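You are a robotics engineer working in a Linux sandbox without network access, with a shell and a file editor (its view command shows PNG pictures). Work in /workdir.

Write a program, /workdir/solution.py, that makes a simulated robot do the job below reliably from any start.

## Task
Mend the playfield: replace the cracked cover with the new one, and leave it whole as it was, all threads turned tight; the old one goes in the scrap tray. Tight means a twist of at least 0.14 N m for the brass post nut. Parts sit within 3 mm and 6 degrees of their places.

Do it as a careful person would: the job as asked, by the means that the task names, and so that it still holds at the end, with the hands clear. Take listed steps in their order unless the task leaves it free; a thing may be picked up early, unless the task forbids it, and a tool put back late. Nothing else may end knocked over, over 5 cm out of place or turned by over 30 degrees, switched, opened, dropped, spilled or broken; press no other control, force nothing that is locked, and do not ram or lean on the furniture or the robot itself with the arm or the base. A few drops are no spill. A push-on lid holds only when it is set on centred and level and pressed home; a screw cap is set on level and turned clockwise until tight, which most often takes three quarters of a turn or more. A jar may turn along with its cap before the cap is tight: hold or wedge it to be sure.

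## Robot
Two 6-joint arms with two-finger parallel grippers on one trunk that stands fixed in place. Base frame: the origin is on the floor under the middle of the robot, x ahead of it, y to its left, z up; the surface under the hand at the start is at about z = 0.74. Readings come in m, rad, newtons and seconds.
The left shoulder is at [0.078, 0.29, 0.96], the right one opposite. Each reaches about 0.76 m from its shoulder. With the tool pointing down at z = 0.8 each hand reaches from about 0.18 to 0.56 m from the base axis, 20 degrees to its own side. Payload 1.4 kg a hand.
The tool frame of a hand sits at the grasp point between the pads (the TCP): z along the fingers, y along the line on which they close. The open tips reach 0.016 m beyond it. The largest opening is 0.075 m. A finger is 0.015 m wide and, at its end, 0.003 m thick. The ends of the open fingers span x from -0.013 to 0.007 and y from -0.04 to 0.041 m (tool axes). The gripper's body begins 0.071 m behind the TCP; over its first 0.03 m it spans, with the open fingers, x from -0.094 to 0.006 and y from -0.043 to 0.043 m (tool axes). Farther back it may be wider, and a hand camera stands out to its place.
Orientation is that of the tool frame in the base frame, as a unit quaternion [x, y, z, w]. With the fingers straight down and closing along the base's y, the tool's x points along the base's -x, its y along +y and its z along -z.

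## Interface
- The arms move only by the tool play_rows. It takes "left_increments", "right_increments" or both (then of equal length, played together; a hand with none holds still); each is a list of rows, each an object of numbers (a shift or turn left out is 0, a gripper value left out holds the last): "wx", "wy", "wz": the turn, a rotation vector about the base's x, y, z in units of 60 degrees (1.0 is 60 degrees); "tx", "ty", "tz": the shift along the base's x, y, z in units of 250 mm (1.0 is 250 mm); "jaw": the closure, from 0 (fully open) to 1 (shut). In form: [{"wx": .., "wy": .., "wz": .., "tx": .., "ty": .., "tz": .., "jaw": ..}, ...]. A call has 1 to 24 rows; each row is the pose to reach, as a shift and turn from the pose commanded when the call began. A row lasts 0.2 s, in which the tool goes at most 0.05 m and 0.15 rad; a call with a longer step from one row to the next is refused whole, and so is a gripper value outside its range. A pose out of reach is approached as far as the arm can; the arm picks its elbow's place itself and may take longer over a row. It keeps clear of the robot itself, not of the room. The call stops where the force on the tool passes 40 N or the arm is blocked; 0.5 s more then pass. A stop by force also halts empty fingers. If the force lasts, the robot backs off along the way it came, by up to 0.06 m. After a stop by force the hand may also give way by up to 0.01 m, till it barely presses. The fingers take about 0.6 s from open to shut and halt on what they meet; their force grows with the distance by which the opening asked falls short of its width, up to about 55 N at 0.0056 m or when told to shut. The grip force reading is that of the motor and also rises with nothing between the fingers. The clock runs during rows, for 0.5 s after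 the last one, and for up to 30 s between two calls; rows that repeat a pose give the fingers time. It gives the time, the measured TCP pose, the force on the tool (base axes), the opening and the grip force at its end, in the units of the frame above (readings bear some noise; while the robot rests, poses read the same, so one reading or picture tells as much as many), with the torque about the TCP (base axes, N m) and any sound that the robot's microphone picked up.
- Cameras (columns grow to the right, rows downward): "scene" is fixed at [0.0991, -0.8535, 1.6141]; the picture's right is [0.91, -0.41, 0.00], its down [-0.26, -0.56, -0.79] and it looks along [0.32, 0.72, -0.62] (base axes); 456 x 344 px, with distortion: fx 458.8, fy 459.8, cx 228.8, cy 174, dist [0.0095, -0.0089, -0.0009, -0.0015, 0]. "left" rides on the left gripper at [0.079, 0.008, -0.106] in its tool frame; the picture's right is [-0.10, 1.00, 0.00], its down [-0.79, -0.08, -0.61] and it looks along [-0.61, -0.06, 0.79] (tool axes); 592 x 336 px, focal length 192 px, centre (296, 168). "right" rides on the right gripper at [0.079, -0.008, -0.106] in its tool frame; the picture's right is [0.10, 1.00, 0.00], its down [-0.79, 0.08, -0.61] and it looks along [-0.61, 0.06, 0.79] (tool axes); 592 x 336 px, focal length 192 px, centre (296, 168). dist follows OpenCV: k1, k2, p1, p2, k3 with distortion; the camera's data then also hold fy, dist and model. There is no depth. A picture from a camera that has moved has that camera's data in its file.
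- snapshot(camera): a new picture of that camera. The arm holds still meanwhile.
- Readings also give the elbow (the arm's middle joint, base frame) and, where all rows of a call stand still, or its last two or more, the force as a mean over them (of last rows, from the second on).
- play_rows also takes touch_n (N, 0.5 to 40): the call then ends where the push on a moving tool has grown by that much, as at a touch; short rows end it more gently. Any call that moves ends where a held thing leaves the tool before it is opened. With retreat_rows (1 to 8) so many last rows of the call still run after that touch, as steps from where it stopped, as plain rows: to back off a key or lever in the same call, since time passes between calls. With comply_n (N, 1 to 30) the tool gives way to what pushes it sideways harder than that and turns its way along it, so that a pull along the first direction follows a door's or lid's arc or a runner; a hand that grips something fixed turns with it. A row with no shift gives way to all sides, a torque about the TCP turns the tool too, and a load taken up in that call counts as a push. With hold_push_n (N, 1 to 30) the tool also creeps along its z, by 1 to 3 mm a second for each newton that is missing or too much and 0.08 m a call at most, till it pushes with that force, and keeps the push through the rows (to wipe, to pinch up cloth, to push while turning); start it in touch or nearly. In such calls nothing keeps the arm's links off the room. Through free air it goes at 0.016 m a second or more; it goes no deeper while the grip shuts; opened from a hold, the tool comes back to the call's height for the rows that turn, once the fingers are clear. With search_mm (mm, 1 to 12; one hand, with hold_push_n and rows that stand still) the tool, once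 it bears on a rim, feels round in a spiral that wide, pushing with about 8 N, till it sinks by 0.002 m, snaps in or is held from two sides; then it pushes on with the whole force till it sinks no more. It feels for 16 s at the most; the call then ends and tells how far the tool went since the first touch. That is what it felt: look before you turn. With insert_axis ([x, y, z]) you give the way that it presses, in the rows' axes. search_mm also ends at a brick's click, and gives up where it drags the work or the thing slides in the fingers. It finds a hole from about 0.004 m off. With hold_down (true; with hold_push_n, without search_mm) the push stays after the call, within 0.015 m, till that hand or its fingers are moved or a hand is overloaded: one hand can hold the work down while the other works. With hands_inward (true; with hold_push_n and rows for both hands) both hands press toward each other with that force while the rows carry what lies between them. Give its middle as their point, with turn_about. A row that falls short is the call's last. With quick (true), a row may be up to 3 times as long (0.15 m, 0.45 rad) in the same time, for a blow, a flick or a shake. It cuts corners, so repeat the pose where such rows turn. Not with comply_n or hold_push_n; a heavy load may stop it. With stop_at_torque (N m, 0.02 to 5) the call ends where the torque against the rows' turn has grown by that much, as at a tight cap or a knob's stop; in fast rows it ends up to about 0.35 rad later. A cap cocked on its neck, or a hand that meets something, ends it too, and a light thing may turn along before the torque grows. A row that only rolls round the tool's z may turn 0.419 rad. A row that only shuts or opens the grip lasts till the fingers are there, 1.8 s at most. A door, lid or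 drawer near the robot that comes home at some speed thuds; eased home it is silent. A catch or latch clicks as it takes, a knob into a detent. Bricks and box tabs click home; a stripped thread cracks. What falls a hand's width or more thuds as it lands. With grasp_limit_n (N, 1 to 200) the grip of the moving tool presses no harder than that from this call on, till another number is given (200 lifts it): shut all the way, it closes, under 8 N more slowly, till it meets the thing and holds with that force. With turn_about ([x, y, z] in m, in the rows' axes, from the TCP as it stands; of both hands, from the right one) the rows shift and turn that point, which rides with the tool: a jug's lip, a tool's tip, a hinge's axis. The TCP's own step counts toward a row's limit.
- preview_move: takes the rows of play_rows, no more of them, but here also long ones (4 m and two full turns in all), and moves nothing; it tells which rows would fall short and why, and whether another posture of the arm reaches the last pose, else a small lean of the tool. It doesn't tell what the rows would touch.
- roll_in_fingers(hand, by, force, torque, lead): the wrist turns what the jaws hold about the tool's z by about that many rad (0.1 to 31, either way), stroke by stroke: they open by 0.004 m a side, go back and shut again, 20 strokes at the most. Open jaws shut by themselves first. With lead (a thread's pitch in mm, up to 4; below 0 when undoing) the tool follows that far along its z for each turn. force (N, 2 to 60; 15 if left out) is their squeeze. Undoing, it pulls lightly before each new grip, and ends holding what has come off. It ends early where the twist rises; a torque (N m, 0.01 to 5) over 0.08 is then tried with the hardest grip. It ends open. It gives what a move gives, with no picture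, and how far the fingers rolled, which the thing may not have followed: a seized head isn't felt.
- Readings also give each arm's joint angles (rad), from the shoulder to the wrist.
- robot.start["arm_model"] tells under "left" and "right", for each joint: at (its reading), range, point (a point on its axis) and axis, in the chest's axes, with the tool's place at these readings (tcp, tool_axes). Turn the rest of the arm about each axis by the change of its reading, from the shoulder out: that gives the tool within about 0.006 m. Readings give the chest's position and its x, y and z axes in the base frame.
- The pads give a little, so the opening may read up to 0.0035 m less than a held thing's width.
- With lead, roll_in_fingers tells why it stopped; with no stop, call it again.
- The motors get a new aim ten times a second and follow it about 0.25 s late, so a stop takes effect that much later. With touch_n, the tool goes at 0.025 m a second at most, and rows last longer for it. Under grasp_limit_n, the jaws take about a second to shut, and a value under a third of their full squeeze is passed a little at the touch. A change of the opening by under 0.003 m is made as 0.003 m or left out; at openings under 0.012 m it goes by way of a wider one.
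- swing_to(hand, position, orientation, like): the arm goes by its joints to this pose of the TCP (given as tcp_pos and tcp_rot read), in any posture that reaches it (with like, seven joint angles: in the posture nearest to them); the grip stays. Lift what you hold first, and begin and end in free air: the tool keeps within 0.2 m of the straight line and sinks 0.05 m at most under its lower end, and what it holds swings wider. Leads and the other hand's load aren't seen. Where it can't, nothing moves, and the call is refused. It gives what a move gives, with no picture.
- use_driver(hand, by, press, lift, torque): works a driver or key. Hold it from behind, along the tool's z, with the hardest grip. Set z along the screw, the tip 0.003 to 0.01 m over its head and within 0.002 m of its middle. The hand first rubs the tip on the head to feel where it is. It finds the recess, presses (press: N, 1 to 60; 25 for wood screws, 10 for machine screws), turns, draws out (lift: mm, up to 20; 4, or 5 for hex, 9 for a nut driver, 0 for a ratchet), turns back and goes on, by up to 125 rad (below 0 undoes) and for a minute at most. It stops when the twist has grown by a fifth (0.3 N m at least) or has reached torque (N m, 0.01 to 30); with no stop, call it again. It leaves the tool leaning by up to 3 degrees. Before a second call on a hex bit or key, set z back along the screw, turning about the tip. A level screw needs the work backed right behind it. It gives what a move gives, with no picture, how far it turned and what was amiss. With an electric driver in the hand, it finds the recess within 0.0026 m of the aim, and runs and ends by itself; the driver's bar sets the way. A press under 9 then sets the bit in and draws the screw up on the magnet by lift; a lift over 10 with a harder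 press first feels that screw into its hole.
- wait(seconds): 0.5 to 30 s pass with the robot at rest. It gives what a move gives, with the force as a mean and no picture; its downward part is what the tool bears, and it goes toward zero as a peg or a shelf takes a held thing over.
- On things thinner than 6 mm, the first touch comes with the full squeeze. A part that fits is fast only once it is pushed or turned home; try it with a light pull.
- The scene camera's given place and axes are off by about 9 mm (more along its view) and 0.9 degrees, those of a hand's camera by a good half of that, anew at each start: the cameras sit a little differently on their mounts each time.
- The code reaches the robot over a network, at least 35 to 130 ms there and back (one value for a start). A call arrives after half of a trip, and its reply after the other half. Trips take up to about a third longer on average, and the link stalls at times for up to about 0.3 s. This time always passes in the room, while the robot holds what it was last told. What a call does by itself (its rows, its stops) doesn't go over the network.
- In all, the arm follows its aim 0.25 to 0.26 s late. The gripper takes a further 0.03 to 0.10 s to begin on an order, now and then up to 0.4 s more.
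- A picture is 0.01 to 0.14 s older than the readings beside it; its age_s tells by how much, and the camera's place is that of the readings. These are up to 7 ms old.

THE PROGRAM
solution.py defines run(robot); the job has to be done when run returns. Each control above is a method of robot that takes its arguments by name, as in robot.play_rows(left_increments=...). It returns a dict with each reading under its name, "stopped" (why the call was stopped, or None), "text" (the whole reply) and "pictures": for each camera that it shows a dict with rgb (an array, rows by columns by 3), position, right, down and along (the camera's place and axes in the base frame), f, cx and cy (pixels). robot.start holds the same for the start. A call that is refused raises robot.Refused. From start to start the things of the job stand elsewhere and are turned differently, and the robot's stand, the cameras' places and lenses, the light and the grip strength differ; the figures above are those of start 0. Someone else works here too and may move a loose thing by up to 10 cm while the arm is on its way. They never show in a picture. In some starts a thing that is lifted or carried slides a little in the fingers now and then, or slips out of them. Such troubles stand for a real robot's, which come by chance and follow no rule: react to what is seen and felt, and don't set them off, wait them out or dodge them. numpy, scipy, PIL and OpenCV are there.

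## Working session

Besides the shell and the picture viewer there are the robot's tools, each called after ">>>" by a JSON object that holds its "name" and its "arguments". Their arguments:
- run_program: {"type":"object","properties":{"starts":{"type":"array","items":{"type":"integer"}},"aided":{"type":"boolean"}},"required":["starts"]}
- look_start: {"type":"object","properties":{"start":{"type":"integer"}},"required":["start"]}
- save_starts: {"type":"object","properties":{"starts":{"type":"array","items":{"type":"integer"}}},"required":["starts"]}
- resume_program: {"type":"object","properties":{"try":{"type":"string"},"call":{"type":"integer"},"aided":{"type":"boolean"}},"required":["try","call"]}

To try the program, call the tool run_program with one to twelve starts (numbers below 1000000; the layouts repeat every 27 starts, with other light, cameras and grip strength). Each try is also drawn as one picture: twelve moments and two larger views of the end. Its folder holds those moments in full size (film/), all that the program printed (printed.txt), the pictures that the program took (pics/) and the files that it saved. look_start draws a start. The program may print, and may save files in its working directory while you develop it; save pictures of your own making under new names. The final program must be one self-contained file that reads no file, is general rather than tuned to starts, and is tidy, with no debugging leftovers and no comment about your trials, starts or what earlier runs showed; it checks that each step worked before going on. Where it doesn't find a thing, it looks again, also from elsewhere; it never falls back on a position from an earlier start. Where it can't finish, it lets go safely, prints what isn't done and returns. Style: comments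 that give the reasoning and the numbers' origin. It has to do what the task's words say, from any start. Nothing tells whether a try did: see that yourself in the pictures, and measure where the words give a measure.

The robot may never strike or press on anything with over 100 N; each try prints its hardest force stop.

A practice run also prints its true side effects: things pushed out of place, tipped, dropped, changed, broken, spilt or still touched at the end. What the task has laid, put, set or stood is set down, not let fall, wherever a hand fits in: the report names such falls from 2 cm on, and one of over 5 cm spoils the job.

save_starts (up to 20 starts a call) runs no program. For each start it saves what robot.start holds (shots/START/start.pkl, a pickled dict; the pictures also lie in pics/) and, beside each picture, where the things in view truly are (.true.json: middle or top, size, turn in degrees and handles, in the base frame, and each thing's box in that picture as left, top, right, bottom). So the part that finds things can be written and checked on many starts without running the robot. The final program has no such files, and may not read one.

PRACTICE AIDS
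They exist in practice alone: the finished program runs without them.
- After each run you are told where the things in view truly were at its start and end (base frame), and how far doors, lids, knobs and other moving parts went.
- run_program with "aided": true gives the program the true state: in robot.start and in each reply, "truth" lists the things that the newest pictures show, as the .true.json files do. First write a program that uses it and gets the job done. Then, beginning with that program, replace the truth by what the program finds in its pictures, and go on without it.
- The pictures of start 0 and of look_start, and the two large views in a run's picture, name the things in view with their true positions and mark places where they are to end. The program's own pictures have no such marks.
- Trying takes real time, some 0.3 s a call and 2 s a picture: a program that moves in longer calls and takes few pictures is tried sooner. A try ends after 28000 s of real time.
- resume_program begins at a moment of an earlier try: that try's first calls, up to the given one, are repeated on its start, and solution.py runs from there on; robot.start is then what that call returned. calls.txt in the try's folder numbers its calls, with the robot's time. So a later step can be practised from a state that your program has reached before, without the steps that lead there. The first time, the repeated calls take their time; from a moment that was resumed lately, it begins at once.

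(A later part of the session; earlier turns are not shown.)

```bash
cd /workdir && cat src/e_wrench.py
```

```text
# ---------------------------------------------------------------- gripping and turning a nut

PAD = np.array([0, 0, 10 * MM])  # the spot between the pads that takes things, 5.6 mm short of the tips
CLEAR = COVER_TOP + 0.05  # the TCP's height between places: the tips pass 2 cm over the nuts
LEANS = np.radians(np.arange(10, 46, 5))  # beyond these the camera's case comes down to the table
ALL_LEANS = np.radians([-30, -15, 0, 15, 30, 38, 45])  # leaning back, the gripper's body does so
NUT_OPENING, COVER_OPENING, LET_GO = 0.034, 0.066, 0.059  # a nut is 20 mm wide, a cover 44 to 49 in the grip
TIGHT = 0.14  # N m, from the task


def grip_pose(point, heading, lean):
    return tool_pose(point, heading, lean, PAD)


def tip_depth(lean):
    """How far the fingertips' lowest corner lies below the spot PAD."""
    return 5.6 * MM * np.cos(lean) + 6.5 * MM * abs(np.sin(lean))


def nut_grip(foot, heading, lean):
    """Tool pose for a nut that stands on the point foot: the tips stay 4 mm above that."""
    return grip_pose(foot + (tip_depth(lean) + 4 * MM) * UP, heading, lean)


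def loose_grip(nut, heading, lean, short):
    """Tool pose for a nut that rests in any way, with the pads so far short of its middle.

    Unless it is upright, its head reaches the ground, so the tips go 2.5 mm deeper.
    """
    foot = np.r_[apply(nut, HEAD)[:2], apply(nut, NUT)[:, 2].min() - 2.5 * MM * (tilt_of(nut) > 0.1)]
    return nut_grip(foot - short * rot(heading * UP)[:, 0], heading, lean)


def righting_lean(held):
    """The lean at which a nut that sits so in the fingers is upright."""
    return np.arctan2(-held[0, 2], -held[2, 2])


def tumble_cost(held, lean):
    """How badly a nut that sits so in the fingers is served by setting it down at this lean.

    It falls back on its collar from a tilt of 36 degrees, so 25 are safe, and these cost under 2.
    Beyond that it is the turn still to be made in further moves, each of which takes it at
    a small lean and sets it down at a large one. Held askew or by its faces it cannot be turned.
    """
    left = wrap(righting_lean(held) - lean)
    if abs(held[1, 2]) > 0.4:
        return 40 - abs(held[1, 2])
    return 3 * abs(left) if abs(left) < np.radians(25) else 2 + 4 * (left % (2 * np.pi))


def holds_nut(hand):
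    return 0.015 < hand.opening() < 0.023


class Wrench:
    """Strokes of one hand round a stud, between the headings left and right.

    The jaws close along a level line and the hand swings about the stud's own axis, so it
    may lean as much as its reach needs. A nut's rise is its height above the cover.
    Pads that slip round a nut twist it with about 0.008 N m for each newton of squeeze,
    so the squeeze serves as a torque limit.
    """

    def __init__(self, hand, foot):
        self.hand, self.foot = hand, foot
        out, step = hand.linkage.outward(foot), np.radians(10)
        plans = []
        for lean in LEANS[:6]:
            def fits(heading):
                return hand.room(*(nut_grip(foot + dz * UP, heading, lean) for dz in (0, 0.035))) > 0.1
            ends = [next((k for k in range(11) if not fits(out + sign * k * step)), 11) - 1 for sign in (-1, 1)]
            # A long stroke saves time, but a steep hand judges a nut's place better.
            plans.append((sum(ends) * step - 3 * lean, lean, out - ends[0] * step, out + ends[1] * step))
        _, self.lean, self.right, self.left = max(plans)
        if self.left - self.right < 0.5:
            raise Failed("a stud is out of reach")

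    def pose(self, heading, rise):
        """Tool pose for the nut on the stud; one that is carried counts as it sits in the fingers."""
        foot = self.foot + max(rise, 0) * UP
        T = nut_grip(foot, heading, self.lean)
        return T if self.hand.held is None else moved(T, foot - (T @ self.hand.held)[:3, 3])

    def arc(self, start, end, rise, rise_after):
        """Read poses for quick rows of up to 0.3 rad."""
        n = int(abs(end - start) / 0.3) + 1
        return [self.hand.errors.read(self.pose(*at)) for at in np.linspace((start, rise), (end, rise_after), n + 1)]

    def turn(self, start, end, rise, squeeze):
        """Shuts the jaws on the nut and turns it, following the thread. Gives its new rise."""
        after = rise + PITCH * (end - start) / (2 * np.pi)
        self.hand.play([self.hand.aim] + self.arc(start, end, rise, after)[1:], 0, quick=True, grasp_limit_n=squeeze)
        if not holds_nut(self.hand):
            raise Failed("the fingers lost the nut on its stud")
        return after

    def reset(self, start, end, rise):
        """Lets off any pull, opens the jaws and swings them back round the nut."""
        aims = self.arc(start, end, rise, rise)
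        self.hand.held = self.hand.shape = None
        aims = aims[:1] * 3 + self.arc(start, end, rise, rise)[1:]
        self.hand.play(aims + aims[-1:], [None] * 2 + [NUT_OPENING] * (len(aims) - 1), quick=True)

    def comes_up(self):
        """A light pull. The arm gives 2 N for each mm, so 6 mm make about 12 N on a nut that is fast."""
        start = self.hand.reading()[2, 3]
        for least in (2 * MM, 7 * MM):
            pressed = max(0, self.hand.reading()[2, 3] - self.hand.aim[2, 3])
            self.hand.nudge((pressed + 6 * MM) * UP, 3 * MM, rest=1)
            if self.hand.reading()[2, 3] - start < least:
                return False
        return True

    def look_over(self, start, end):
        """The nut's rise as seen from just above at three headings, or None unless two show it on the stud.

        It is where the line of sight to the bore meets the stud's axis. The looks also teach
        the arm its errors along the stroke.
        """
        rises = []
        for heading in np.linspace(start, end, 3):
            self.hand.travel(self.pose(heading, 0.028), CLEAR, NUT_OPENING)
            view = self.hand.look()
            bore = find_bore(view, self.foot + BORE + THREAD / 2 * UP, 8 * MM)
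            if bore is not None:
                ray = bore - view.pose[:3, 3]
                miss = bore + ray * ((self.foot - bore)[:2] @ ray[:2]) / (ray[:2] @ ray[:2]) - self.foot - BORE
                if norm(miss[:2]) < 2.5 * MM:
                    rises.append(miss[2])
        return float(np.median(rises)) if len(rises) > 1 and np.diff(np.sort(rises)).min() < 3 * MM else None

    def rise_of_held(self):
        return (self.hand.look(learn=False).tool @ self.hand.held)[2, 3] - self.foot[2]

    def straddle(self, heading, rise):
        """Lowers the open fingers round the nut."""
        self.hand.move(self.pose(heading, rise), step=0.012)
        self.hand.approach(lambda view: self.pose(heading, rise), (), 3 * MM)

    def undo(self, rise):
        """Turns the nut off and lifts it; the first two strokes take the hardest grip, to free it."""
        self.straddle(self.right, rise)
        for stroke in itertools.count():
            rise = self.turn(self.right, self.left, rise, 200 if stroke < 2 else 30)
            if self.comes_up():
                self.hand.held, self.hand.shape = inv(self.pose(0, 0)) @ frame(None, self.foot), NUT
                return
            if rise > THREAD + 3 * PITCH:
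                raise Failed("a nut does not come off")
            self.reset(self.left, self.right, rise)

    def catches(self):
        """Gives the nut that stands on the stud's tip a first stroke, and tells if it is then fast.

        The hand aims 3 mm below the thread's start, which presses with about 6 N.
        """
        self.turn(self.left, self.right, THREAD - 3 * MM, 30)
        return not self.comes_up()

    def run_down(self):
        """Turns the nut home with a light grip, which cannot strip it should it be cocked."""
        rise = THREAD - PITCH * (self.left - self.right) / (2 * np.pi)
        while True:
            self.reset(self.right, self.left, rise)
            if rise < -0.05 * PITCH:
                return
            rise = self.turn(self.left, self.right, rise, 18)

    def drag(self):
        """Mean twist against six small clockwise steps; the pads stick and slip, so one says little."""
        twists = []
        for heading in self.left - min((self.left - self.right) / 8, 0.17) * np.arange(1, 8):
            self.hand.move(self.pose(heading, 0), rest=0)
            twists.append(self.hand.twist())
        return np.mean(twists[1:]), heading

    def tighten(self):
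        """Turns till the pads slip at well over the twist asked for, the arm's own friction taken off.

        The twist reading is coarse, so a light grip must show 1.4 times that; the hardest is the last resort.
        """
        self.straddle(self.left, 0)
        idle, heading = self.drag()
        for squeeze, margin in [(38, 1.4), (46, 1.3)] + [(200, 1.1)] * 4:
            self.reset(heading, self.left, 0)
            self.hand.jaws(0, grasp_limit_n=squeeze)
            twist, heading = self.drag()
            if holds_nut(self.hand) and twist - idle > margin * TIGHT:
                self.hand.release(NUT_OPENING)
                return
            self.turn(heading, self.right, 0, squeeze)
            heading = self.right
        raise Failed("a nut does not get tight")
```

```bash
cd /workdir && sed -n 1,300p src/f_job.py
```

```text
# ---------------------------------------------------------------- what is in the way

class Room:
    """Convex solids round the things that a hand must not hit, by name."""

    def __init__(self):
        self.hulls = {}

    def put(self, name, pose, solids):
        self.hulls[name] = [ConvexHull(apply(pose, solid)) for solid in solids]

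    def distance(self, points):
        return min((points @ hull.equations[:, :3].T + hull.equations[:, 3]).max(1).min()
                   for hulls in self.hulls.values() for hull in hulls)

    def ground(self, point, names):
        """Height of the table, or of the uppermost of these things, at this place."""
        return max((hull.max_bound[2] for name in names for hull in self.hulls.get(name, [])
                    if (hull.equations @ [*point[:2], hull.max_bound[2] - 0.5 * MM, 1]).max() < 0), default=TABLE)


def best(options):
    """Of (merit, cost, *plan), the plan with the most merit less cost; None if none has merit."""
    options = [option for option in options if option[0] > 0]
    return max(options, key=lambda option: option[0] - option[1])[2:] if options else None


# ---------------------------------------------------------------- the job

# Places in the playfield's frame (mm). The nuts wait on its blue and red corners, a short
# and low way from their studs, or else on the table in front of it.
PARKING = [(-96, 45), (-72, -66), (-96, -12), (0, -125), (-60, -125), (60, -125)]
BENCHES = list(itertools.product((-260, -180, -100, -20, 60, 140), (-140, -190)))  # free table to turn a nut over on
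LOOKOUTS = [(-40, -20), (-60, -160), (-200, -60), (-180, 70), (70, 30), (90, -140), (200, 0), (-210, -190)]
# Grips across a cover, as point (mm) and heading in its frame: between its two long edges,
# which passes between the rest's rails, and from the pin's corner to the edge opposite.
COVER_GRIPS = [(point, np.radians(heading + turn))
               for point, heading in (((-8, -5), 99.2), ((-5.4, -23), 106)) for turn in (0, 180)]


def cover_grip(point, heading, lean):
    """Tool pose in a cover's frame; the tips reach 4 mm below its underside."""
    return grip_pose(np.r_[point, -7] * MM + tip_depth(lean) * UP, heading, lean)


class Job:
    """Each step first looks how things stand, so that it can simply be run again after a mishap."""

    def __init__(self, robot):
        self.robot = robot
        self.hands = self.left, self.right = Hand(robot, "left"), Hand(robot, "right")
        self.hand = self.left  # the hand at work; the other one is parked
        self.room = Room()
        self.field = self.seat = None
        self.attempt = 0  # counts the tries of a step, so that each can come at it from another side
        self.seen = {}  # last known poses: "tray", the "old" and "new" cover, and the loose nuts by their studs
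        self.parked = set()  # the studs whose nuts were left upright on a parking place

    # -- getting about

    def spot(self, x, y):
        """The point on the playfield or the table at x, y (mm) in the playfield's frame."""
        point = apply(self.field, [x * MM, y * MM, 0])
        return np.r_[point[:2], self.room.ground(point, ["slab"])]

    def park(self):
        side = np.sign(self.hand.linkage.base[1])
        self.hand.travel(tool_pose([0.28, 0.46 * side, 0.97], 0.5 * side, 0), CLEAR + 0.04, FULL_OPENING)

    def use(self, hand):
        if hand is not self.hand:
            self.park()
            self.hand = hand
        return hand

    def merit(self, hand, grip, opening):
        """How well a hand gets at a pose: 1 with 0.2 rad left in each joint and 9 mm round the
        gripper, 0 with 0.05 rad or 1 mm. The tips' nearness to the ground below them is no fault."""
        room = (hand.room(grip, raised(grip, 0.035)) - 0.05) / 0.15
        if room <= 0 or grip[1, 3] * np.sign(hand.linkage.base[1]) < -0.28:  # the other hand is parked beyond that
            return 0
        fingers, body = apply(grip, finger_points(opening)), apply(grip, BODY)
        fingers[:, 2] = np.maximum(fingers[:, 2], self.room.ground(apply(grip, PAD), ["slab"]) + 0.01)
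        free = min(self.room.distance(np.vstack([fingers, body])), body[:, 2].min() - TABLE)
        return min(1, room, (free - MM) / (8 * MM))

    def stances(self, hand, point, leans, headings=()):
        """(cost, heading, lean) for a hand at this point, these headings included: steep and straight ahead costs least."""
        out = hand.linkage.outward(point)
        liked = (0, 0.8, -0.8)[self.attempt % 3]
        turns = np.r_[np.radians(np.arange(-105, 106, 15)), wrap(np.array(headings) - out)]
        return [(0.5 * abs(lean - LEANS[0]) + 0.15 * abs(turn - liked) + 0.3 * (hand is not self.hand), out + turn, lean)
                for turn in turns for lean in leans]

    def lookouts(self, near):
        """(view, place) from 13 cm above the table: at near, then all round, then from the sides.

        The fingers stay 4 cm short of the place, which brings it to the middle of the picture.
        """
        places = [near] + sorted((self.spot(*place) for place in LOOKOUTS), key=lambda place: norm(place - near))
        for turn, place in itertools.product(np.roll((0, -0.8, 0.8), self.attempt), places):
            empty = self.hand.held is None
            poses = [(hand, lean, tool_pose(np.r_[place[:2], TABLE + 0.13], hand.linkage.outward(place) + turn, lean, [-0.04, 0, 0.01]))
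                     for hand in self.hands if empty or hand is self.hand for lean in LEANS]
            plan = best((self.merit(hand, pose, FULL_OPENING), 2 * lean + 0.4 * (hand is not self.hand), hand, pose)
                        for hand, lean, pose in poses)
            if plan:
                self.use(plan[0]).travel(plan[1], CLEAR, FULL_OPENING if empty else None)
                yield self.hand.look(), place

    def lower(self, target, depth):
        """Brings the held thing over target, and then down till it would reach to this height."""
        hand = self.hand
        target = raised(target, depth - hand.bottom(target))
        hand.carry(raised(target, 0.015))
        view = hand.look()
        if view.fix:
            hand.nudge(gap(target, view.tool), 4 * MM, rest=1)
        else:  # without the playfield in sight the height is some millimetres less sure, so it feels for the ground
            hand.nudge(gap(raised(target, -5 * MM), view.tool), 4 * MM, rest=1, touch_n=10)
        return target @ hand.held

    def recover(self, thing):
        """After a mishap the hand keeps what it still holds, or else opens; then it rises."""
        hand = self.hand
        self.parked.discard(thing)
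        if hand.held is not None:
            self.seen[thing] = hand.pose() @ hand.held
            if not hand.lost_load():
                return hand.nudge(0.015 * UP, 5 * MM)
        hand.release(min(max(hand.opening() + 0.012, NUT_OPENING), FULL_OPENING))

    def withdraw(self):
        """Lowers whatever is still held till it touches something, lets go, and takes the hand clear."""
        hand = self.hand
        if hand.held is not None:
            hand.nudge((TABLE - hand.bottom(hand.goal())) * UP, 6 * MM, touch_n=10)
            hand.release(min(hand.opening() + 0.015, FULL_OPENING))
        self.park()
        return True

    # -- the start

    def find_playfield(self):
        """By the scene camera; should the arms hide it there, by the hands' cameras or with the arms aside."""
        def pictures():
            yield from (self.robot.start["pictures"][camera] for camera in ("scene", "left", "right"))
            for self.hand in (self.right, self.left):
                self.park()
            yield self.robot.snapshot(camera="scene")["pictures"]["scene"]
        for picture in pictures():
            found = locate(View(picture), PLAYFIELD, np.array([0.45, 0.05, FIELD_TOP]), 0.3, 3 * MM, 60)
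            if found is not None:
                return level([*found[:2, 3], FIELD_TOP], yaw_of(found))
        raise Failed("the playfield was not found")

    def survey(self):
        """Finds the playfield and gauges both hands by it. The playfield then defines the room's frame."""
        self.field = self.find_playfield()
        self.seen["old"] = self.seat = self.field @ frame(None, SEAT * MM)
        self.room.put("slab", self.field, [SLAB])
        self.room.put("fittings", self.field, [*FITTINGS, *STUDS.values(), LEAFLET])
        for hand in self.hands:
            hand.field, pictures = self.field, [self.robot.start["pictures"][hand.side]]
            while not hand.calibrate(pictures):
                if len(pictures) > 4:
                    raise Failed(f"the {hand.side} camera does not show its fingers")
                hand.nudge([0, 0, 0, 0, 0, 0.3 * (-1) ** len(pictures) * len(pictures)])
                pictures.append(self.robot.snapshot(camera=hand.side)["pictures"][hand.side])
            hand.anchor(hand.view(pictures[0]))
        return True

    def find_parts(self):
        """Nothing is taken apart before the tray and the new cover are known to be there."""
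        self.use(self.right)
        self.find_tray(self.spot(200, 0))
        self.use(self.left)
        self.find_new_cover(np.r_[self.spot(-200, -30)[:2], REST_TOP])
        return True

    # -- nuts

    def within(self, point):
        """In front of the leaflet and its pictures, and short of the other work on the table."""
        x, y, _ = apply(inv(self.field), point)
        return abs(x) < 0.36 and -0.3 < y < 0.14

    def feet(self, view, pixel):
        """The places where a nut may rest whose head shows at this pixel, give or take 6 mm."""
        feet = [view.on_level(pixel, z + HEAD[2]) - HEAD for z in (TABLE, FIELD_TOP, COVER_TOP)]
        return [foot for foot in feet if self.within(foot) and any(
            abs(self.room.ground(foot[:2] + d * MM, ["slab", "fittings"]) - foot[2]) < MM for d in corners(6, 6))]

    def other_nuts(self, post):
        """The heads of the other nut, if it is loose; it is noted as in the way."""
        nuts = [self.seen[other] for other in (FAR, NEAR) if other != post and other in self.seen]
        self.room.put("nuts", np.eye(4), [apply(nut, NUT) for nut in nuts])
        return [apply(nut, HEAD) for nut in nuts]

    def nut_view(self, view):
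        """The view without the nuts on their studs, and without the tray and the rest, which may pass for brass."""
        view = view.without(self.field, [STUDS[post] for post in STUDS if post not in self.seen])
        return view.without(self.seen["tray"], [TRAY]).without(self.seen.get("rest", self.seen["tray"]), [REST])

    def nut_signs(self, view):
        """Where a picture suggests the head of a loose nut, the likeliest first. Wood and shade are seldom as rich as brass."""
        view = self.nut_view(view)
        signs = [best_match(match for foot in self.feet(view, pixel) for match in match_nut(view, resting_nuts(foot)[::3], 0.01))
                 for pixel in blobs(warm_mask(view, (0.3, 1.0), 0.78), 12)[:20]]
        return [apply(nut, HEAD) for score, nut in sorted(signs, key=lambda sign: -sign[0]) if score > 170]

    def close_looks(self, point):
        """Views from three sides with nothing in the line of sight, the fingers open some 4 cm above the point."""
        def options(turn):
            for hand, height, aside, lean in itertools.product(self.hands, (0.04, 0.07), (0, 0.3, -0.3), ALL_LEANS[:5]):
                pose = grip_pose(point + height * UP, hand.linkage.outward(point) + turn + aside, lean)
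                sight = point + np.outer(np.arange(10, 60, 5) * MM, unit((pose @ hand.mount)[:3, 3] - point))
                cost = 2 * (hand is not self.hand) + abs(lean - 0.3) + abs(aside) + 20 * height
                yield min(self.merit(hand, pose, FULL_OPENING), self.room.distance(sight) / (3 * MM)), cost, hand, pose
        for turn in (-0.9, 0, 0.9):
            plan = best(options(turn))
            if plan:
                self.use(plan[0]).travel(plan[1], CLEAR, FULL_OPENING)
                yield self.nut_view(self.hand.look())

    def inspect(self, view, sign):
        """Pose of the nut of which a view gave this sign, or None if close looks find none.

        One picture tells neither how high a nut lies nor, for certain, which way up.
        """
        views = list(self.close_looks(sign))
        score, nut = best_match(judge(views, self.feet(view, view.project(sign))))
        return nut if len(views) > 1 and score > 225 - 8 * self.attempt else None

    def find_nut(self, post):
        """Looks for this stud's nut, starting where it was last seen."""
        near, others = self.seen[post][:3, 3], self.other_nuts(post)
        passed = list(others)
        for view, _ in self.lookouts(near):
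            if post in self.parked and find_bore(view, near + BORE, 6 * MM, glare=True) is not None:
                return self.seen[post]
            self.parked.discard(post)
            eye = view.pose[:3, 3]
            for sign in self.nut_signs(view):
                if all(norm(np.cross(point - eye, unit(sign - eye))) > 0.012 for point in passed):
                    nut = self.inspect(view, sign)
                    if nut is not None and all(norm(apply(nut, HEAD) - other) > 0.012 for other in others):
                        self.seen[post] = nut
                        return nut
                    passed.append(sign)
        raise Failed("a nut was not found")

    def take_nut(self, post, hands, leans):
        """Takes this stud's nut by its head, in the grip that does most toward standing it upright."""
        nut = self.seen[post]
        square = np.arctan2(nut[1, 2], nut[0, 2]) + np.array([0, np.pi])  # the headings along its axis

        def options():
            for hand, short in itertools.product(hands, (0, 4 * MM)):
                for cost, heading, lean in self.stances(hand, nut[:3, 3], leans, square):
                    grip = loose_grip(nut, heading, lean, short)
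                    held = inv(grip) @ nut
                    cost += 200 * short + 4 * abs(held[1, 2]) + min(tumble_cost(held, after) for after in [lean, *ALL_LEANS[1:]])
                    yield self.merit(hand, grip, NUT_OPENING), cost, hand, heading, lean, short

        def follow(view):
            if post in self.parked:
                bore = find_bore(view, apply(self.seen[post], BORE), 0.01, glare=True)
                shift = None if bore is None else bore - apply(nut, BORE)
            else:  # a hand that leans far sees it too flatly to judge its distance: only the sideways shift counts
                score, found = match_nut(self.nut_view(view), [nut], 0.01)[0]
                ray = unit(apply(found, HEAD) - view.pose[:3, 3])
                shift = np.cross(np.cross(ray, gap(found, nut)[:3]), ray) if score > 40 else None
            if shift is None:
                raise Failed("a nut is not where it was")
            self.seen[post] = moved(nut, shift)
            return loose_grip(self.seen[post], *stance)
        plan = best(options())
        if plan is None:
            raise Failed("a nut cannot be reached")
        hand, *stance = plan
        self.use(hand).travel(raised(loose_grip(nut, *stance), 0.035), CLEAR, NUT_OPENING)
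        view = hand.approach(follow, (0.014, 0), 2 * MM)
        hand.jaws(0, grasp_limit_n=30)
        hand.held, hand.shape = inv(view.tool) @ self.seen[post], NUT
        hand.held[1, 3] -= apply(hand.held, HEAD)[1]  # the jaws have centred it
        if hand.lost_load():
            raise Failed("the fingers missed a nut")

    def park_nut(self, post):
        """Stands the held nut on the nearest free parking place. If it cannot be turned upright
        in this grip, it is laid where the hand can take it again at a small lean."""
        hand, others = self.hand, self.other_nuts(post)

        def options(places, leans, again):
            for foot in (self.spot(*place) for place in places):
                if all(norm(foot - other) > 0.04 for other in others):
                    for cost, heading, lean in self.stances(hand, foot, leans):
                        merit = min(self.merit(hand, nut_grip(foot, heading, each), NUT_OPENING) for each in [lean, *again])
                        yield merit, cost + tumble_cost(hand.held, lean) + 8 * norm(foot - hand.goal()[:3, 3]), foot, heading, lean
```

```bash
cd /workdir && sed -n 300,560p src/f_job.py; cat mk.sh dev/main.py dev/dbg.py dev/e12.py dev/sub.py
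```

```text
                        yield merit, cost + tumble_cost(hand.held, lean) + 8 * norm(foot - hand.goal()[:3, 3]), foot, heading, lean
        leans = [np.clip(righting_lean(hand.held), *ALL_LEANS[[0, -1]]), *ALL_LEANS]
        plan = best(options(PARKING, [lean for lean in leans if tumble_cost(hand.held, lean) < 2], []))
        plan = plan or best(options(BENCHES, ALL_LEANS[3:], ALL_LEANS[:1]))
        if plan is None:
            raise Failed("no place was found for a nut")
        self.seen[post] = raised(self.lower(nut_grip(*plan), plan[0][2] - 2 * MM), 2 * MM)
        hand.release(NUT_OPENING)

    def ready_nut(self, post):
        """Tells whether this stud's nut stands upright on a parking place; if not, brings it a step nearer to that."""
        nut = self.seen[post]
        if tilt_of(nut) < 0.1 and min(norm(self.spot(*place) - nut[:3, 3]) for place in PARKING) < 0.012:
            self.parked.add(post)
        if post not in self.parked:
            self.take_nut(post, self.hands, ALL_LEANS)
            self.park_nut(post)
        return post in self.parked

    def wrench(self, post):
        return Wrench(self.left, apply(self.seat, np.r_[HOLES[post], 0] * MM))

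    def nut_on_stud(self, post, wrench, *headings):
        """The nut's rise, with the hand above it at the last heading; or None, once it has been found elsewhere."""
        self.use(self.left)
        self.seen.setdefault(post, frame(None, wrench.foot))
        rise = wrench.look_over(*headings)
        if rise is None and norm(self.find_nut(post)[:3, 3] - wrench.foot) < 6 * MM and tilt_of(self.seen[post]) < 0.1:
            self.use(self.left)
            return wrench.look_over(*headings) or THREAD / 2
        return rise

    def take_nut_off(self, post):
        if self.hand.held is None:
            wrench = self.wrench(post)
            rise = self.nut_on_stud(post, wrench, wrench.left, wrench.right)
            if rise is None:
                return self.ready_nut(post)
            wrench.undo(np.clip(rise, 0, THREAD))
            self.parked.add(post)
        self.park_nut(post)
        return post in self.parked and find_bore(self.hand.look(), apply(self.seen[post], BORE), 0.01, glare=True) is not None

    def gauge_nut(self, wrench):
        """Rests the held nut on the cover, 28 mm from the stud toward the middle.

        One picture cannot tell how deep the nut sits in the fingers, but with its height known it can.
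        """
        hand = self.hand
        foot = wrench.foot + 0.028 * unit(apply(self.seat, np.r_[HOLES.mean(0), 0] * MM) - wrench.foot)
        heading = np.interp(self.attempt % 3, (-0.3, 3), (wrench.left, wrench.right))
        self.lower(moved(wrench.pose(heading, 0), foot - wrench.foot), foot[2] - 4 * MM)
        view = hand.look(learn=False)
        bore = find_bore(view, foot + BORE, 0.01, glare=True)
        if bore is None:
            raise Failed("the nut does not show in the fingers")
        hand.held = inv(view.tool) @ frame(None, bore - BORE)

    def start_nut(self, wrench):
        """Sets the held nut on the stud and turns it till the thread has caught.

        The stud's taper leads it in from 3 mm off; if it misses, it stays up on the tip.
        """
        hand, above = self.hand, STUD_HEIGHT + 5 * MM
        for _ in range(3):
            self.gauge_nut(wrench)
            hand.carry(wrench.pose(wrench.left, above))
            hand.approach(lambda view: wrench.pose(wrench.left, above), (), 1.2 * MM)
            hand.nudge((THREAD - 3 * MM - above) * UP, 3 * MM, rest=1)
            if wrench.rise_of_held() < (THREAD + STUD_HEIGHT) / 2 and wrench.catches():
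                return True
        return False

    def put_nut_on(self, post):
        wrench = self.wrench(post)
        if self.hand.held is not None:
            self.park_nut(post)
        rise = self.nut_on_stud(post, wrench, wrench.right, wrench.left)
        if rise is None:
            if not self.ready_nut(post):
                return False
            self.take_nut(post, [self.left], [wrench.lean])
            caught = self.start_nut(wrench)
        else:
            wrench.straddle(wrench.left, THREAD - 3 * MM)
            caught = wrench.catches()
            if not caught:
                self.hand.held, self.hand.shape = inv(wrench.pose(0, 0)) @ frame(None, wrench.foot), NUT
        if not caught:
            raise Failed("a nut's thread does not catch")
        wrench.run_down()
        rise = wrench.look_over(wrench.right, wrench.left)
        if rise is not None and rise > THREAD / 2:
            wrench.look_over(wrench.left, wrench.right)
            wrench.undo(rise)
            raise Failed("a nut sticks on its thread")
        wrench.tighten()
        self.seen.pop(post)
        return True

    # -- covers

    def find_tray(self, near):
        for view, _ in self.lookouts(near):
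            tray = self.tray_in(view)
            if tray is not None:
                self.seen["tray"] = tray
                return self.room.put("tray", tray, TRAY_WALLS)
        raise Failed("the scrap tray was not found")

    def tray_in(self, view):
        return find_tray(self.hand.past_load(view), self.seen.get("tray", level(self.spot(200, 0), yaw_of(self.field))))

    def find_cover(self, kinds, near):
        """kinds: (outline, height of the ground) for each way in which the cover may lie."""
        for view, place in self.lookouts(near):
            for outline, z in sorted(kinds, key=lambda kind: abs(kind[1] - near[2])):
                cover = locate(view, outline, np.r_[place[:2], z + COVER_THICK], 0.14, 1.4 * MM, 40)
                if cover is not None and self.within(cover[:3, 3]):
                    return cover
        raise Failed("a cover was not found")

    def find_new_cover(self, near):
        self.seen["new"] = self.find_cover([(NEW_COVER, z) for z in (TABLE, REST_TOP, FIELD_TOP, COVER_TOP - COVER_THICK)], near)
        self.room.put("cover", self.seen["new"], [COVER])
        if abs(self.seen["new"][2, 3] - REST_TOP - COVER_THICK) < 5 * MM and tilt_of(self.seen["new"]) < 0.05:
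            self.seen["rest"] = level([*self.seen["new"][:2, 3], REST_TOP + COVER_THICK], yaw_of(self.seen["new"]))
            self.room.put("rest", self.seen["rest"], RAILS)

    def take_cover(self, outline, cover, places):
        """Picks a cover up in a grip with which the hand can also lay it at one of these poses."""
        def options():
            for hand, (point, heading), lean in itertools.product(self.hands, COVER_GRIPS, LEANS):
                grip = cover_grip(point, heading, lean)
                merit = self.merit(hand, cover @ grip, COVER_OPENING)
                if merit > 0:
                    merit = min(merit, max(self.merit(hand, place @ grip, LET_GO) for place in places))
                yield merit, lean + 0.1 * (hand is not self.hand), hand, grip

        def follow(view):
            nonlocal cover
            found = refit(view, outline, cover)
            if found is None or norm(gap(found, cover)[:3]) > 0.012:
                raise Failed("a cover is not where it was")
            cover = found
            return cover @ grip
        plan = best(options())
        if plan is None:
            raise Failed("a cover cannot be reached")
        hand, grip = plan
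        self.use(hand).travel(raised(cover @ grip, 0.04), CLEAR, COVER_OPENING)
        hand.approach(follow, (0.014, 0), 2.5 * MM)
        hand.jaws(0, grasp_limit_n=20)
        if not 0.03 < hand.opening() < 0.058:
            raise Failed("the fingers missed a cover")
        hand.held, hand.shape = inv(grip), COVER
        hand.nudge(0.018 * UP, 4 * MM)
        self.see_held(outline, hand.look())

    def see_held(self, outline, view):
        """Notes how the cover now sits in the fingers."""
        cover = refit(view, outline, view.tool @ self.hand.held, (5 * MM, 0.15))
        if cover is not None:
            self.hand.held = inv(view.tool) @ cover
        return cover is not None

    def beds(self):
        """The old cover's poses as it is let go in the tray; 6 mm off the middle sideways centres the fingers."""
        return [self.seen["tray"] @ level([0, 0, COVER_THICK + 6 * MM], yaw) @ frame(None, [6 * MM, along, 0])
                for yaw in (0, np.pi) for along in (0, 7 * MM, -7 * MM)]

    def scrap_old_cover(self):
        if self.hand.held is None:
            self.find_tray(self.seen["tray"][:3, 3])
            kinds = [(SCRAPPED_COVER, TRAY_FLOOR)] + [(OLD_COVER, z) for z in (TABLE, FIELD_TOP, COVER_TOP - COVER_THICK)]
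            self.seen["old"] = self.find_cover(kinds, self.seen["old"][:3, 3] - COVER_THICK * UP)
            if np.all(np.abs(apply(inv(self.seen["tray"]) @ self.seen["old"], COVER)) < [0.06, 0.09, 0.014]):
                return True
            self.take_cover(OLD_COVER, self.seen["old"], self.beds())
        hand = self.hand
        plan = best((self.merit(hand, bed @ inv(hand.held), LET_GO), 0, bed @ inv(hand.held)) for bed in self.beds())
        if plan is None:
            raise Failed("the scrap tray cannot be reached")
        hand.carry(raised(plan[0], 0.05))
        view = hand.look()
        cover, tray = plan[0] @ hand.held, self.tray_in(view)
        self.see_held(OLD_COVER, view)
        if tray is None or norm(gap(tray, self.seen["tray"])[:3]) > 0.012:
            self.find_tray(self.seen["tray"][:3, 3])
            return False
        # The tips stay just off the floor, so as not to drag the tray; the cover is let go some 6 mm above it.
        self.seen["old"] = self.lower(moved(plan[0], gap(cover, plan[0] @ hand.held)[:3]), TRAY_FLOOR + 2 * MM)
        hand.release(LET_GO)
        return False

    def seated(self, cover):
        """Well within the 3 mm and 6 degrees that the task allows."""
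        error = gap(cover, self.seat)
        return norm(error[:2]) < 2.5 * MM and abs(error[2]) < 2.2 * MM and norm(error[3:]) < np.radians(2.5)

    def fit_new_cover(self):
        if self.hand.held is None:
            self.find_new_cover(self.seen["new"][:3, 3] - COVER_THICK * UP)
            if self.seated(self.seen["new"]):
                return True
            self.room.put("cover", self.seen["new"], [])
            self.take_cover(NEW_COVER, self.seen["new"], [self.seat])
        hand, above = self.hand, STUD_HEIGHT + COVER_THICK + 4 * MM

        def over_studs(view):
            if not self.see_held(NEW_COVER, view):
                raise Failed("the new cover does not show in the fingers")
            return raised(self.seat, above) @ inv(hand.held)
        hand.carry(raised(self.seat, above + 3 * MM) @ inv(hand.held))
        hand.approach(over_studs, (), 0.9 * MM)
        hand.nudge(-(above + 1.5 * MM) * UP, 3 * MM, rest=1)
        view = hand.look(learn=False)
        over_studs(view)
        self.seen["new"] = view.tool @ hand.held
        if self.seen["new"][2, 3] > COVER_TOP + 5 * MM:
            raise Failed("the new cover does not go over the studs")
        hand.release(LET_GO)
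        return False

    # -- the whole

    def achieve(self, step, thing=None):
        """Runs a step, which handles this thing, till it tells that it is done or has failed ten times."""
        self.attempt, troubled = 0, False
        for _ in range(24):
            try:
                if troubled:
                    self.recover(thing)
                troubled = False
                if step():
                    return True
            except Failed as trouble:
                print("Trying again:", trouble)
                self.attempt, troubled = self.attempt + 1, True
                if self.attempt == 10:
                    break
        return False


def work(robot):
    job = Job(robot)
    steps = [("find the playfield", job.survey), ("find the tray and the new cover", job.find_parts),
             ("take off the near nut", lambda: job.take_nut_off(NEAR), NEAR),
             ("take off the far nut", lambda: job.take_nut_off(FAR), FAR),
             ("scrap the old cover", job.scrap_old_cover, "old"), ("fit the new cover", job.fit_new_cover, "new"),
             ("put on the far nut", lambda: job.put_nut_on(FAR), FAR),
             ("put on the near nut", lambda: job.put_nut_on(NEAR), NEAR)]
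    for k, (_, *step) in enumerate(steps):
        if not job.achieve(*step):
            print("Not done:", ", ".join(name for name, *_ in steps[k:]))
            break
    job.achieve(job.withdraw)


#!/bin/bash
cat src/[a-y]_*.py dev/dbg.py $@ > solution.py; python3 -m py_compile solution.py
def run(robot):
    try: work(Spy(robot))
    except Exception: _print(traceback.format_exc()[-600:])
    dump()


import pickle, time, traceback
np.set_printoptions(precision=1, suppress=True, linewidth=170)
LOG=[]; TAG=['']; CALLS=[0,0]; TRACE=[]; JOB=[None]
def fmt(x):
    if isinstance(x,(float,np.floating)): return '%.3f'%x
    return str(x)
def note(*a): TRACE.append('[%d t%.0f] '%tuple(CALLS)+' '.join(map(fmt,a)))
_print=print
def print(*a,**k): note('**',*a); _print('[%d]'%CALLS[0],*[str(x)[:110] for x in a],**k)
_look=Hand.look
def _l(self,learn=True):
    v=_look(self,learn)
    LOG.append(dict(side=self.side,t=self.reply['time'],rgb=cv2.imencode('.png',v.rgb.astype(np.uint8))[1],pose=v.pose,tool=v.tool,read=v.read,mount=self.mount,field=self.field,w=self.opening(),truth=getattr(self.robot,'truth',None),held=self.held,shape=self.shape,cam=dict(f=v.focal[0],fy=v.focal[1],cx=v.centre[0]+.5,cy=v.centre[1]+.5),call=CALLS[0],n=v.fix.count if v.fix else 0,tag=TAG[0],seen=dict(JOB[0].seen)))
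    if not v.fix: note('  (no anchor)')
    return v
Hand.look=_l
def dump():
    pickle.dump(LOG,open('log.pkl','wb')); open('trace.txt','w').write('\n'.join(TRACE)+'\n'); pickle.dump(STATES,open('states.pkl','wb'))
class Spy:
    def __init__(s,r): s._r=r; s.start=r.start; s.Refused=r.Refused; s.truth=r.start.get('truth'); s.stale=False
    def __getattr__(s,n):
        f=getattr(s._r,n)
        def g(**k):
            r=f(**k); CALLS[0]+=1; CALLS[1]=r.get('time',CALLS[1])
            if r.get('stopped') or 'out of reach' in r['text'] or 'sound' in r['text']: note('!!',n,[l[:120] for l in r['text'].split('\n') if not l.startswith(('left_','right_','time','chest')) and 'joints allow' not in l])
            if r.get('truth'): s.truth=r['truth']
            if n=='snapshot': s.stale=False
            if 'truth' in r: s.stale=not r['truth']
            return r
        return g
def infield(T): return (apply(inv(JOB[0].field),T[:3,3] if np.ndim(T)==2 else T)/MM).round(0)
def show(r):
    if isinstance(r,np.ndarray) and r.shape==(4,4): return '%s tilt %.0f'%(infield(r),np.degrees(tilt_of(r)))
    if isinstance(r,float): return '%.1fmm'%(r*1e3)
    return r if isinstance(r,(bool,np.bool_,type(None))) else ''
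def trace(cls,*names,enter=False):
    for n in names:
        def mk(f,n):
            def g(self,*a,**k):
                if enter: TAG[0]=n; note('>>',n,*[x for x in a if isinstance(x,(int,str))])
                r=f(self,*a,**k)
                if not enter: note('  ',n,show(r))
                return r
            return g
        setattr(cls,n,mk(getattr(cls,n),n))
def after(cls,n,fn):
    f=getattr(cls,n)
    def g(self,*a,**k):
        r=f(self,*a,**k); fn(self,r,*a); return r
    setattr(cls,n,g)
trace(Job,'survey','find_parts','take_nut_off','scrap_old_cover','fit_new_cover','put_nut_on',enter=True)
trace(Job,'find_nut','ready_nut','find_cover','lower')
def tnuts(job):
    T=job.robot.truth or []
    oc=[t for t in T if t['name']=='cracked cover']
    if not hasattr(job,'W') and oc: job.W=job.seat@inv(level([*oc[0]['centre'][:2],.796],np.radians(oc[0]['yaw'])))
    if not hasattr(job,'W'): return []
    if job.robot.stale: return 'stale'
    return [(infield(apply(job.W,t['centre'])).tolist(),round(t['tilt'])) for t in T if t['name']=='brass post nut' and job.within(apply(job.W,t['centre']))]
after(Job,'find_parts',lambda s,r,*a: tnuts(s))
after(Job,'nut_signs',lambda s,r,*a: note('   signs',[infield(x).tolist() for x in r],'true',tnuts(s)))
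SC=[]
_bm=best_match
def best_match(m):
    r=_bm(m); SC.append(r[0]); return r
after(Job,'inspect',lambda s,r,*a: note('   inspect',infield(a[1]),'->',r is not None and (infield(apply(r,HEAD)).tolist(),round(np.degrees(tilt_of(r)))),'score %.0f'%SC[-1],'true',tnuts(s)))
after(Job,'park_nut',lambda s,r,*a: note('   park_nut',show(s.seen[a[0]]),'lean %.0f'%np.degrees(np.arccos(-s.hand.pose()[2,2]))))
trace(Wrench,'look_over','catches','rise_of_held')
after(Job,'gauge_nut',lambda s,r,*a: note('   gauge',s.hand.held[:3,3]/MM))
after(Job,'__init__',lambda s,r,*a: JOB.__setitem__(0,s))
after(Wrench,'__init__',lambda s,r,*a: note('   wrench',np.degrees([s.lean,s.right,s.left])))
after(Wrench,'drag',lambda s,r,*a: note('   drag',r[0],'w',s.hand.opening()))
after(Hand,'calibrate',lambda s,r,*a: note('   calibrate',r,gap(s.mount,s.given_mount)[:3]/MM))
after(Job,'take_nut',lambda s,r,*a: note('   take_nut',s.hand.side,'lean %.0f'%np.degrees(np.arccos(-s.hand.pose()[2,2])),'rights %.0f'%np.degrees(righting_lean(s.hand.held)),'held',s.hand.held[:3,3]/MM,'w',s.hand.opening()))
after(Job,'take_cover',lambda s,r,*a: note('   take_cover',s.hand.side,'lean %.0f'%np.degrees(np.arccos(-s.hand.pose()[2,2])),'held',s.hand.held[:3,3]/MM,'w',s.hand.opening()))
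after(Job,'tray_in',lambda s,r,*a: note('   tray',r is not None and (infield(r),round(np.degrees(yaw_of(inv(s.field)@r)))%180)))
after(Job,'see_held',lambda s,r,*a: note('   held',r,s.hand.held[:3,3]/MM,np.degrees(rotvec(s.hand.held[:3,:3]))))
_ap=Hand.approach
def _a(s,find,h,tol):
    E=[]
    def f(v):
        T=find(v); E.append(gap(T,v.tool)[:3]/MM); return T
    try: return _ap(s,f,h,tol)
    finally: note('   approach',*E)
Hand.approach=_a
_cu=Wrench.comes_up
PULLS=[]
def _c(s):
    z=s.hand.reading()[2,3]; r=_cu(s); PULLS.append(round(float(s.hand.reading()[2,3]-z)*1e3,1))
    if r or TAG[0]=='put_nut_on': note('   pulls',len(PULLS),PULLS[-4:],max(PULLS[:-1],default=0)); PULLS.clear()
    return r
Wrench.comes_up=_c
STATES={}
def pack(job):
    hs=[({k:v for k,v in h.__dict__.items() if k not in ('robot','linkage','errors')},dict(h.linkage.__dict__),{k:v for k,v in h.errors.__dict__.items() if k!='linkage'}) for h in job.hands]
    for h in hs: h[0]['reply']={k:v for k,v in h[0]['reply'].items() if k not in('pictures','truth','arm_model')}
    return pickle.dumps(dict(hands=hs,hand=job.hands.index(job.hand),rest={k:v for k,v in job.__dict__.items() if k not in('robot','hands','left','right','hand','room')},hulls={k:[h.points for h in v] for k,v in job.room.hulls.items()},call=CALLS[0]))
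def unpack(blob,robot):
    S=pickle.loads(blob); job=Job.__new__(Job); job.robot=robot; hs=[]
    for a,b,c in S['hands']:
        h=Hand.__new__(Hand); h.__dict__.update(a); h.robot=robot; h.linkage=Linkage.__new__(Linkage); h.linkage.__dict__.update(b)
        h.errors=ArmErrors(h.linkage); h.errors.__dict__.update(c); hs.append(h)
    job.hands=job.left,job.right=tuple(hs); job.hand=hs[S['hand']]; job.__dict__.update(S['rest']); job.room=Room()
    for k,v in S['hulls'].items(): job.room.put(k,np.eye(4),v)
    JOB[0]=job; CALLS[0]=S['call']; return job
_ach=Job.achieve
def _ac(s,step,thing=None):
    def st():
        STATES[CALLS[0]]=pack(s); return step()
    return _ach(s,st,thing)
Job.achieve=_ac
# repeated nut drops along the way between stud and parking
def drop(hand):
    hand.held=hand.shape=None
    hand.play([hand.aim]*3,hand.opening()+.012)
def exp(robot,N=5,swap=False):
    job=Job(robot); job.survey(); job.find_parts()
    rng=np.random.default_rng(int(robot.start['left_tcp_pos'][0]*1e5))
    post=int(rng.choice([FAR,NEAR])); job.achieve(lambda: job.take_nut_off(post),post)
    if swap:
        job.achieve(lambda: job.take_nut_off(2-post),2-post); job.achieve(job.scrap_old_cover,'old'); job.achieve(job.fit_new_cover,'new')
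    hand=job.left; w=job.wrench(post)
    for k in range(N):
        TAG[0]='pick'; job.use(hand)
        job.take_nut(post,[hand],[w.lean]); a=job.seen[post][:3,3]; b=w.foot+rng.uniform(0,1)*.028*unit(apply(job.seat,np.r_[HOLES.mean(0),0]*MM)-w.foot)
        p=a+(b-a)*rng.uniform(0,1)+np.r_[rng.normal(0,.003,2),0]; p[2]=COVER_TOP+.016
        hand.carry(nut_grip(p,hand.linkage.heading(hand.goal()),w.lean)); note('DROP at',infield(p)); t0=CALLS[:]
        job.seen[post]=hand.pose()@hand.held; job.parked.discard(post); drop(hand); hand.release(NUT_OPENING)
        ok=job.achieve(lambda: job.take_nut_off(post),post)
        hand.look(); print('RESULT',k,ok,CALLS[0]-t0[0],[t[1] for t in tnuts(job)])
        if not ok: break
def run(robot):
    try: exp(Spy(robot))
    except Exception: _print(traceback.format_exc()[-700:])
    dump()
def sub(p,*pairs):
    p='/workdir/'+p; s=open(p).read()
    for a,b in pairs:
        assert s.count(a)==1,(p,a,s.count(a))
        s=s.replace(a,b)
    open(p,'w').write(s)
def between(p,a,b,new):
    p='/workdir/'+p; s=open(p).read(); i=s.index(a); j=s.index(b,i) if b else len(s)
    open(p,'w').write(s[:i]+new+s[j:])
```

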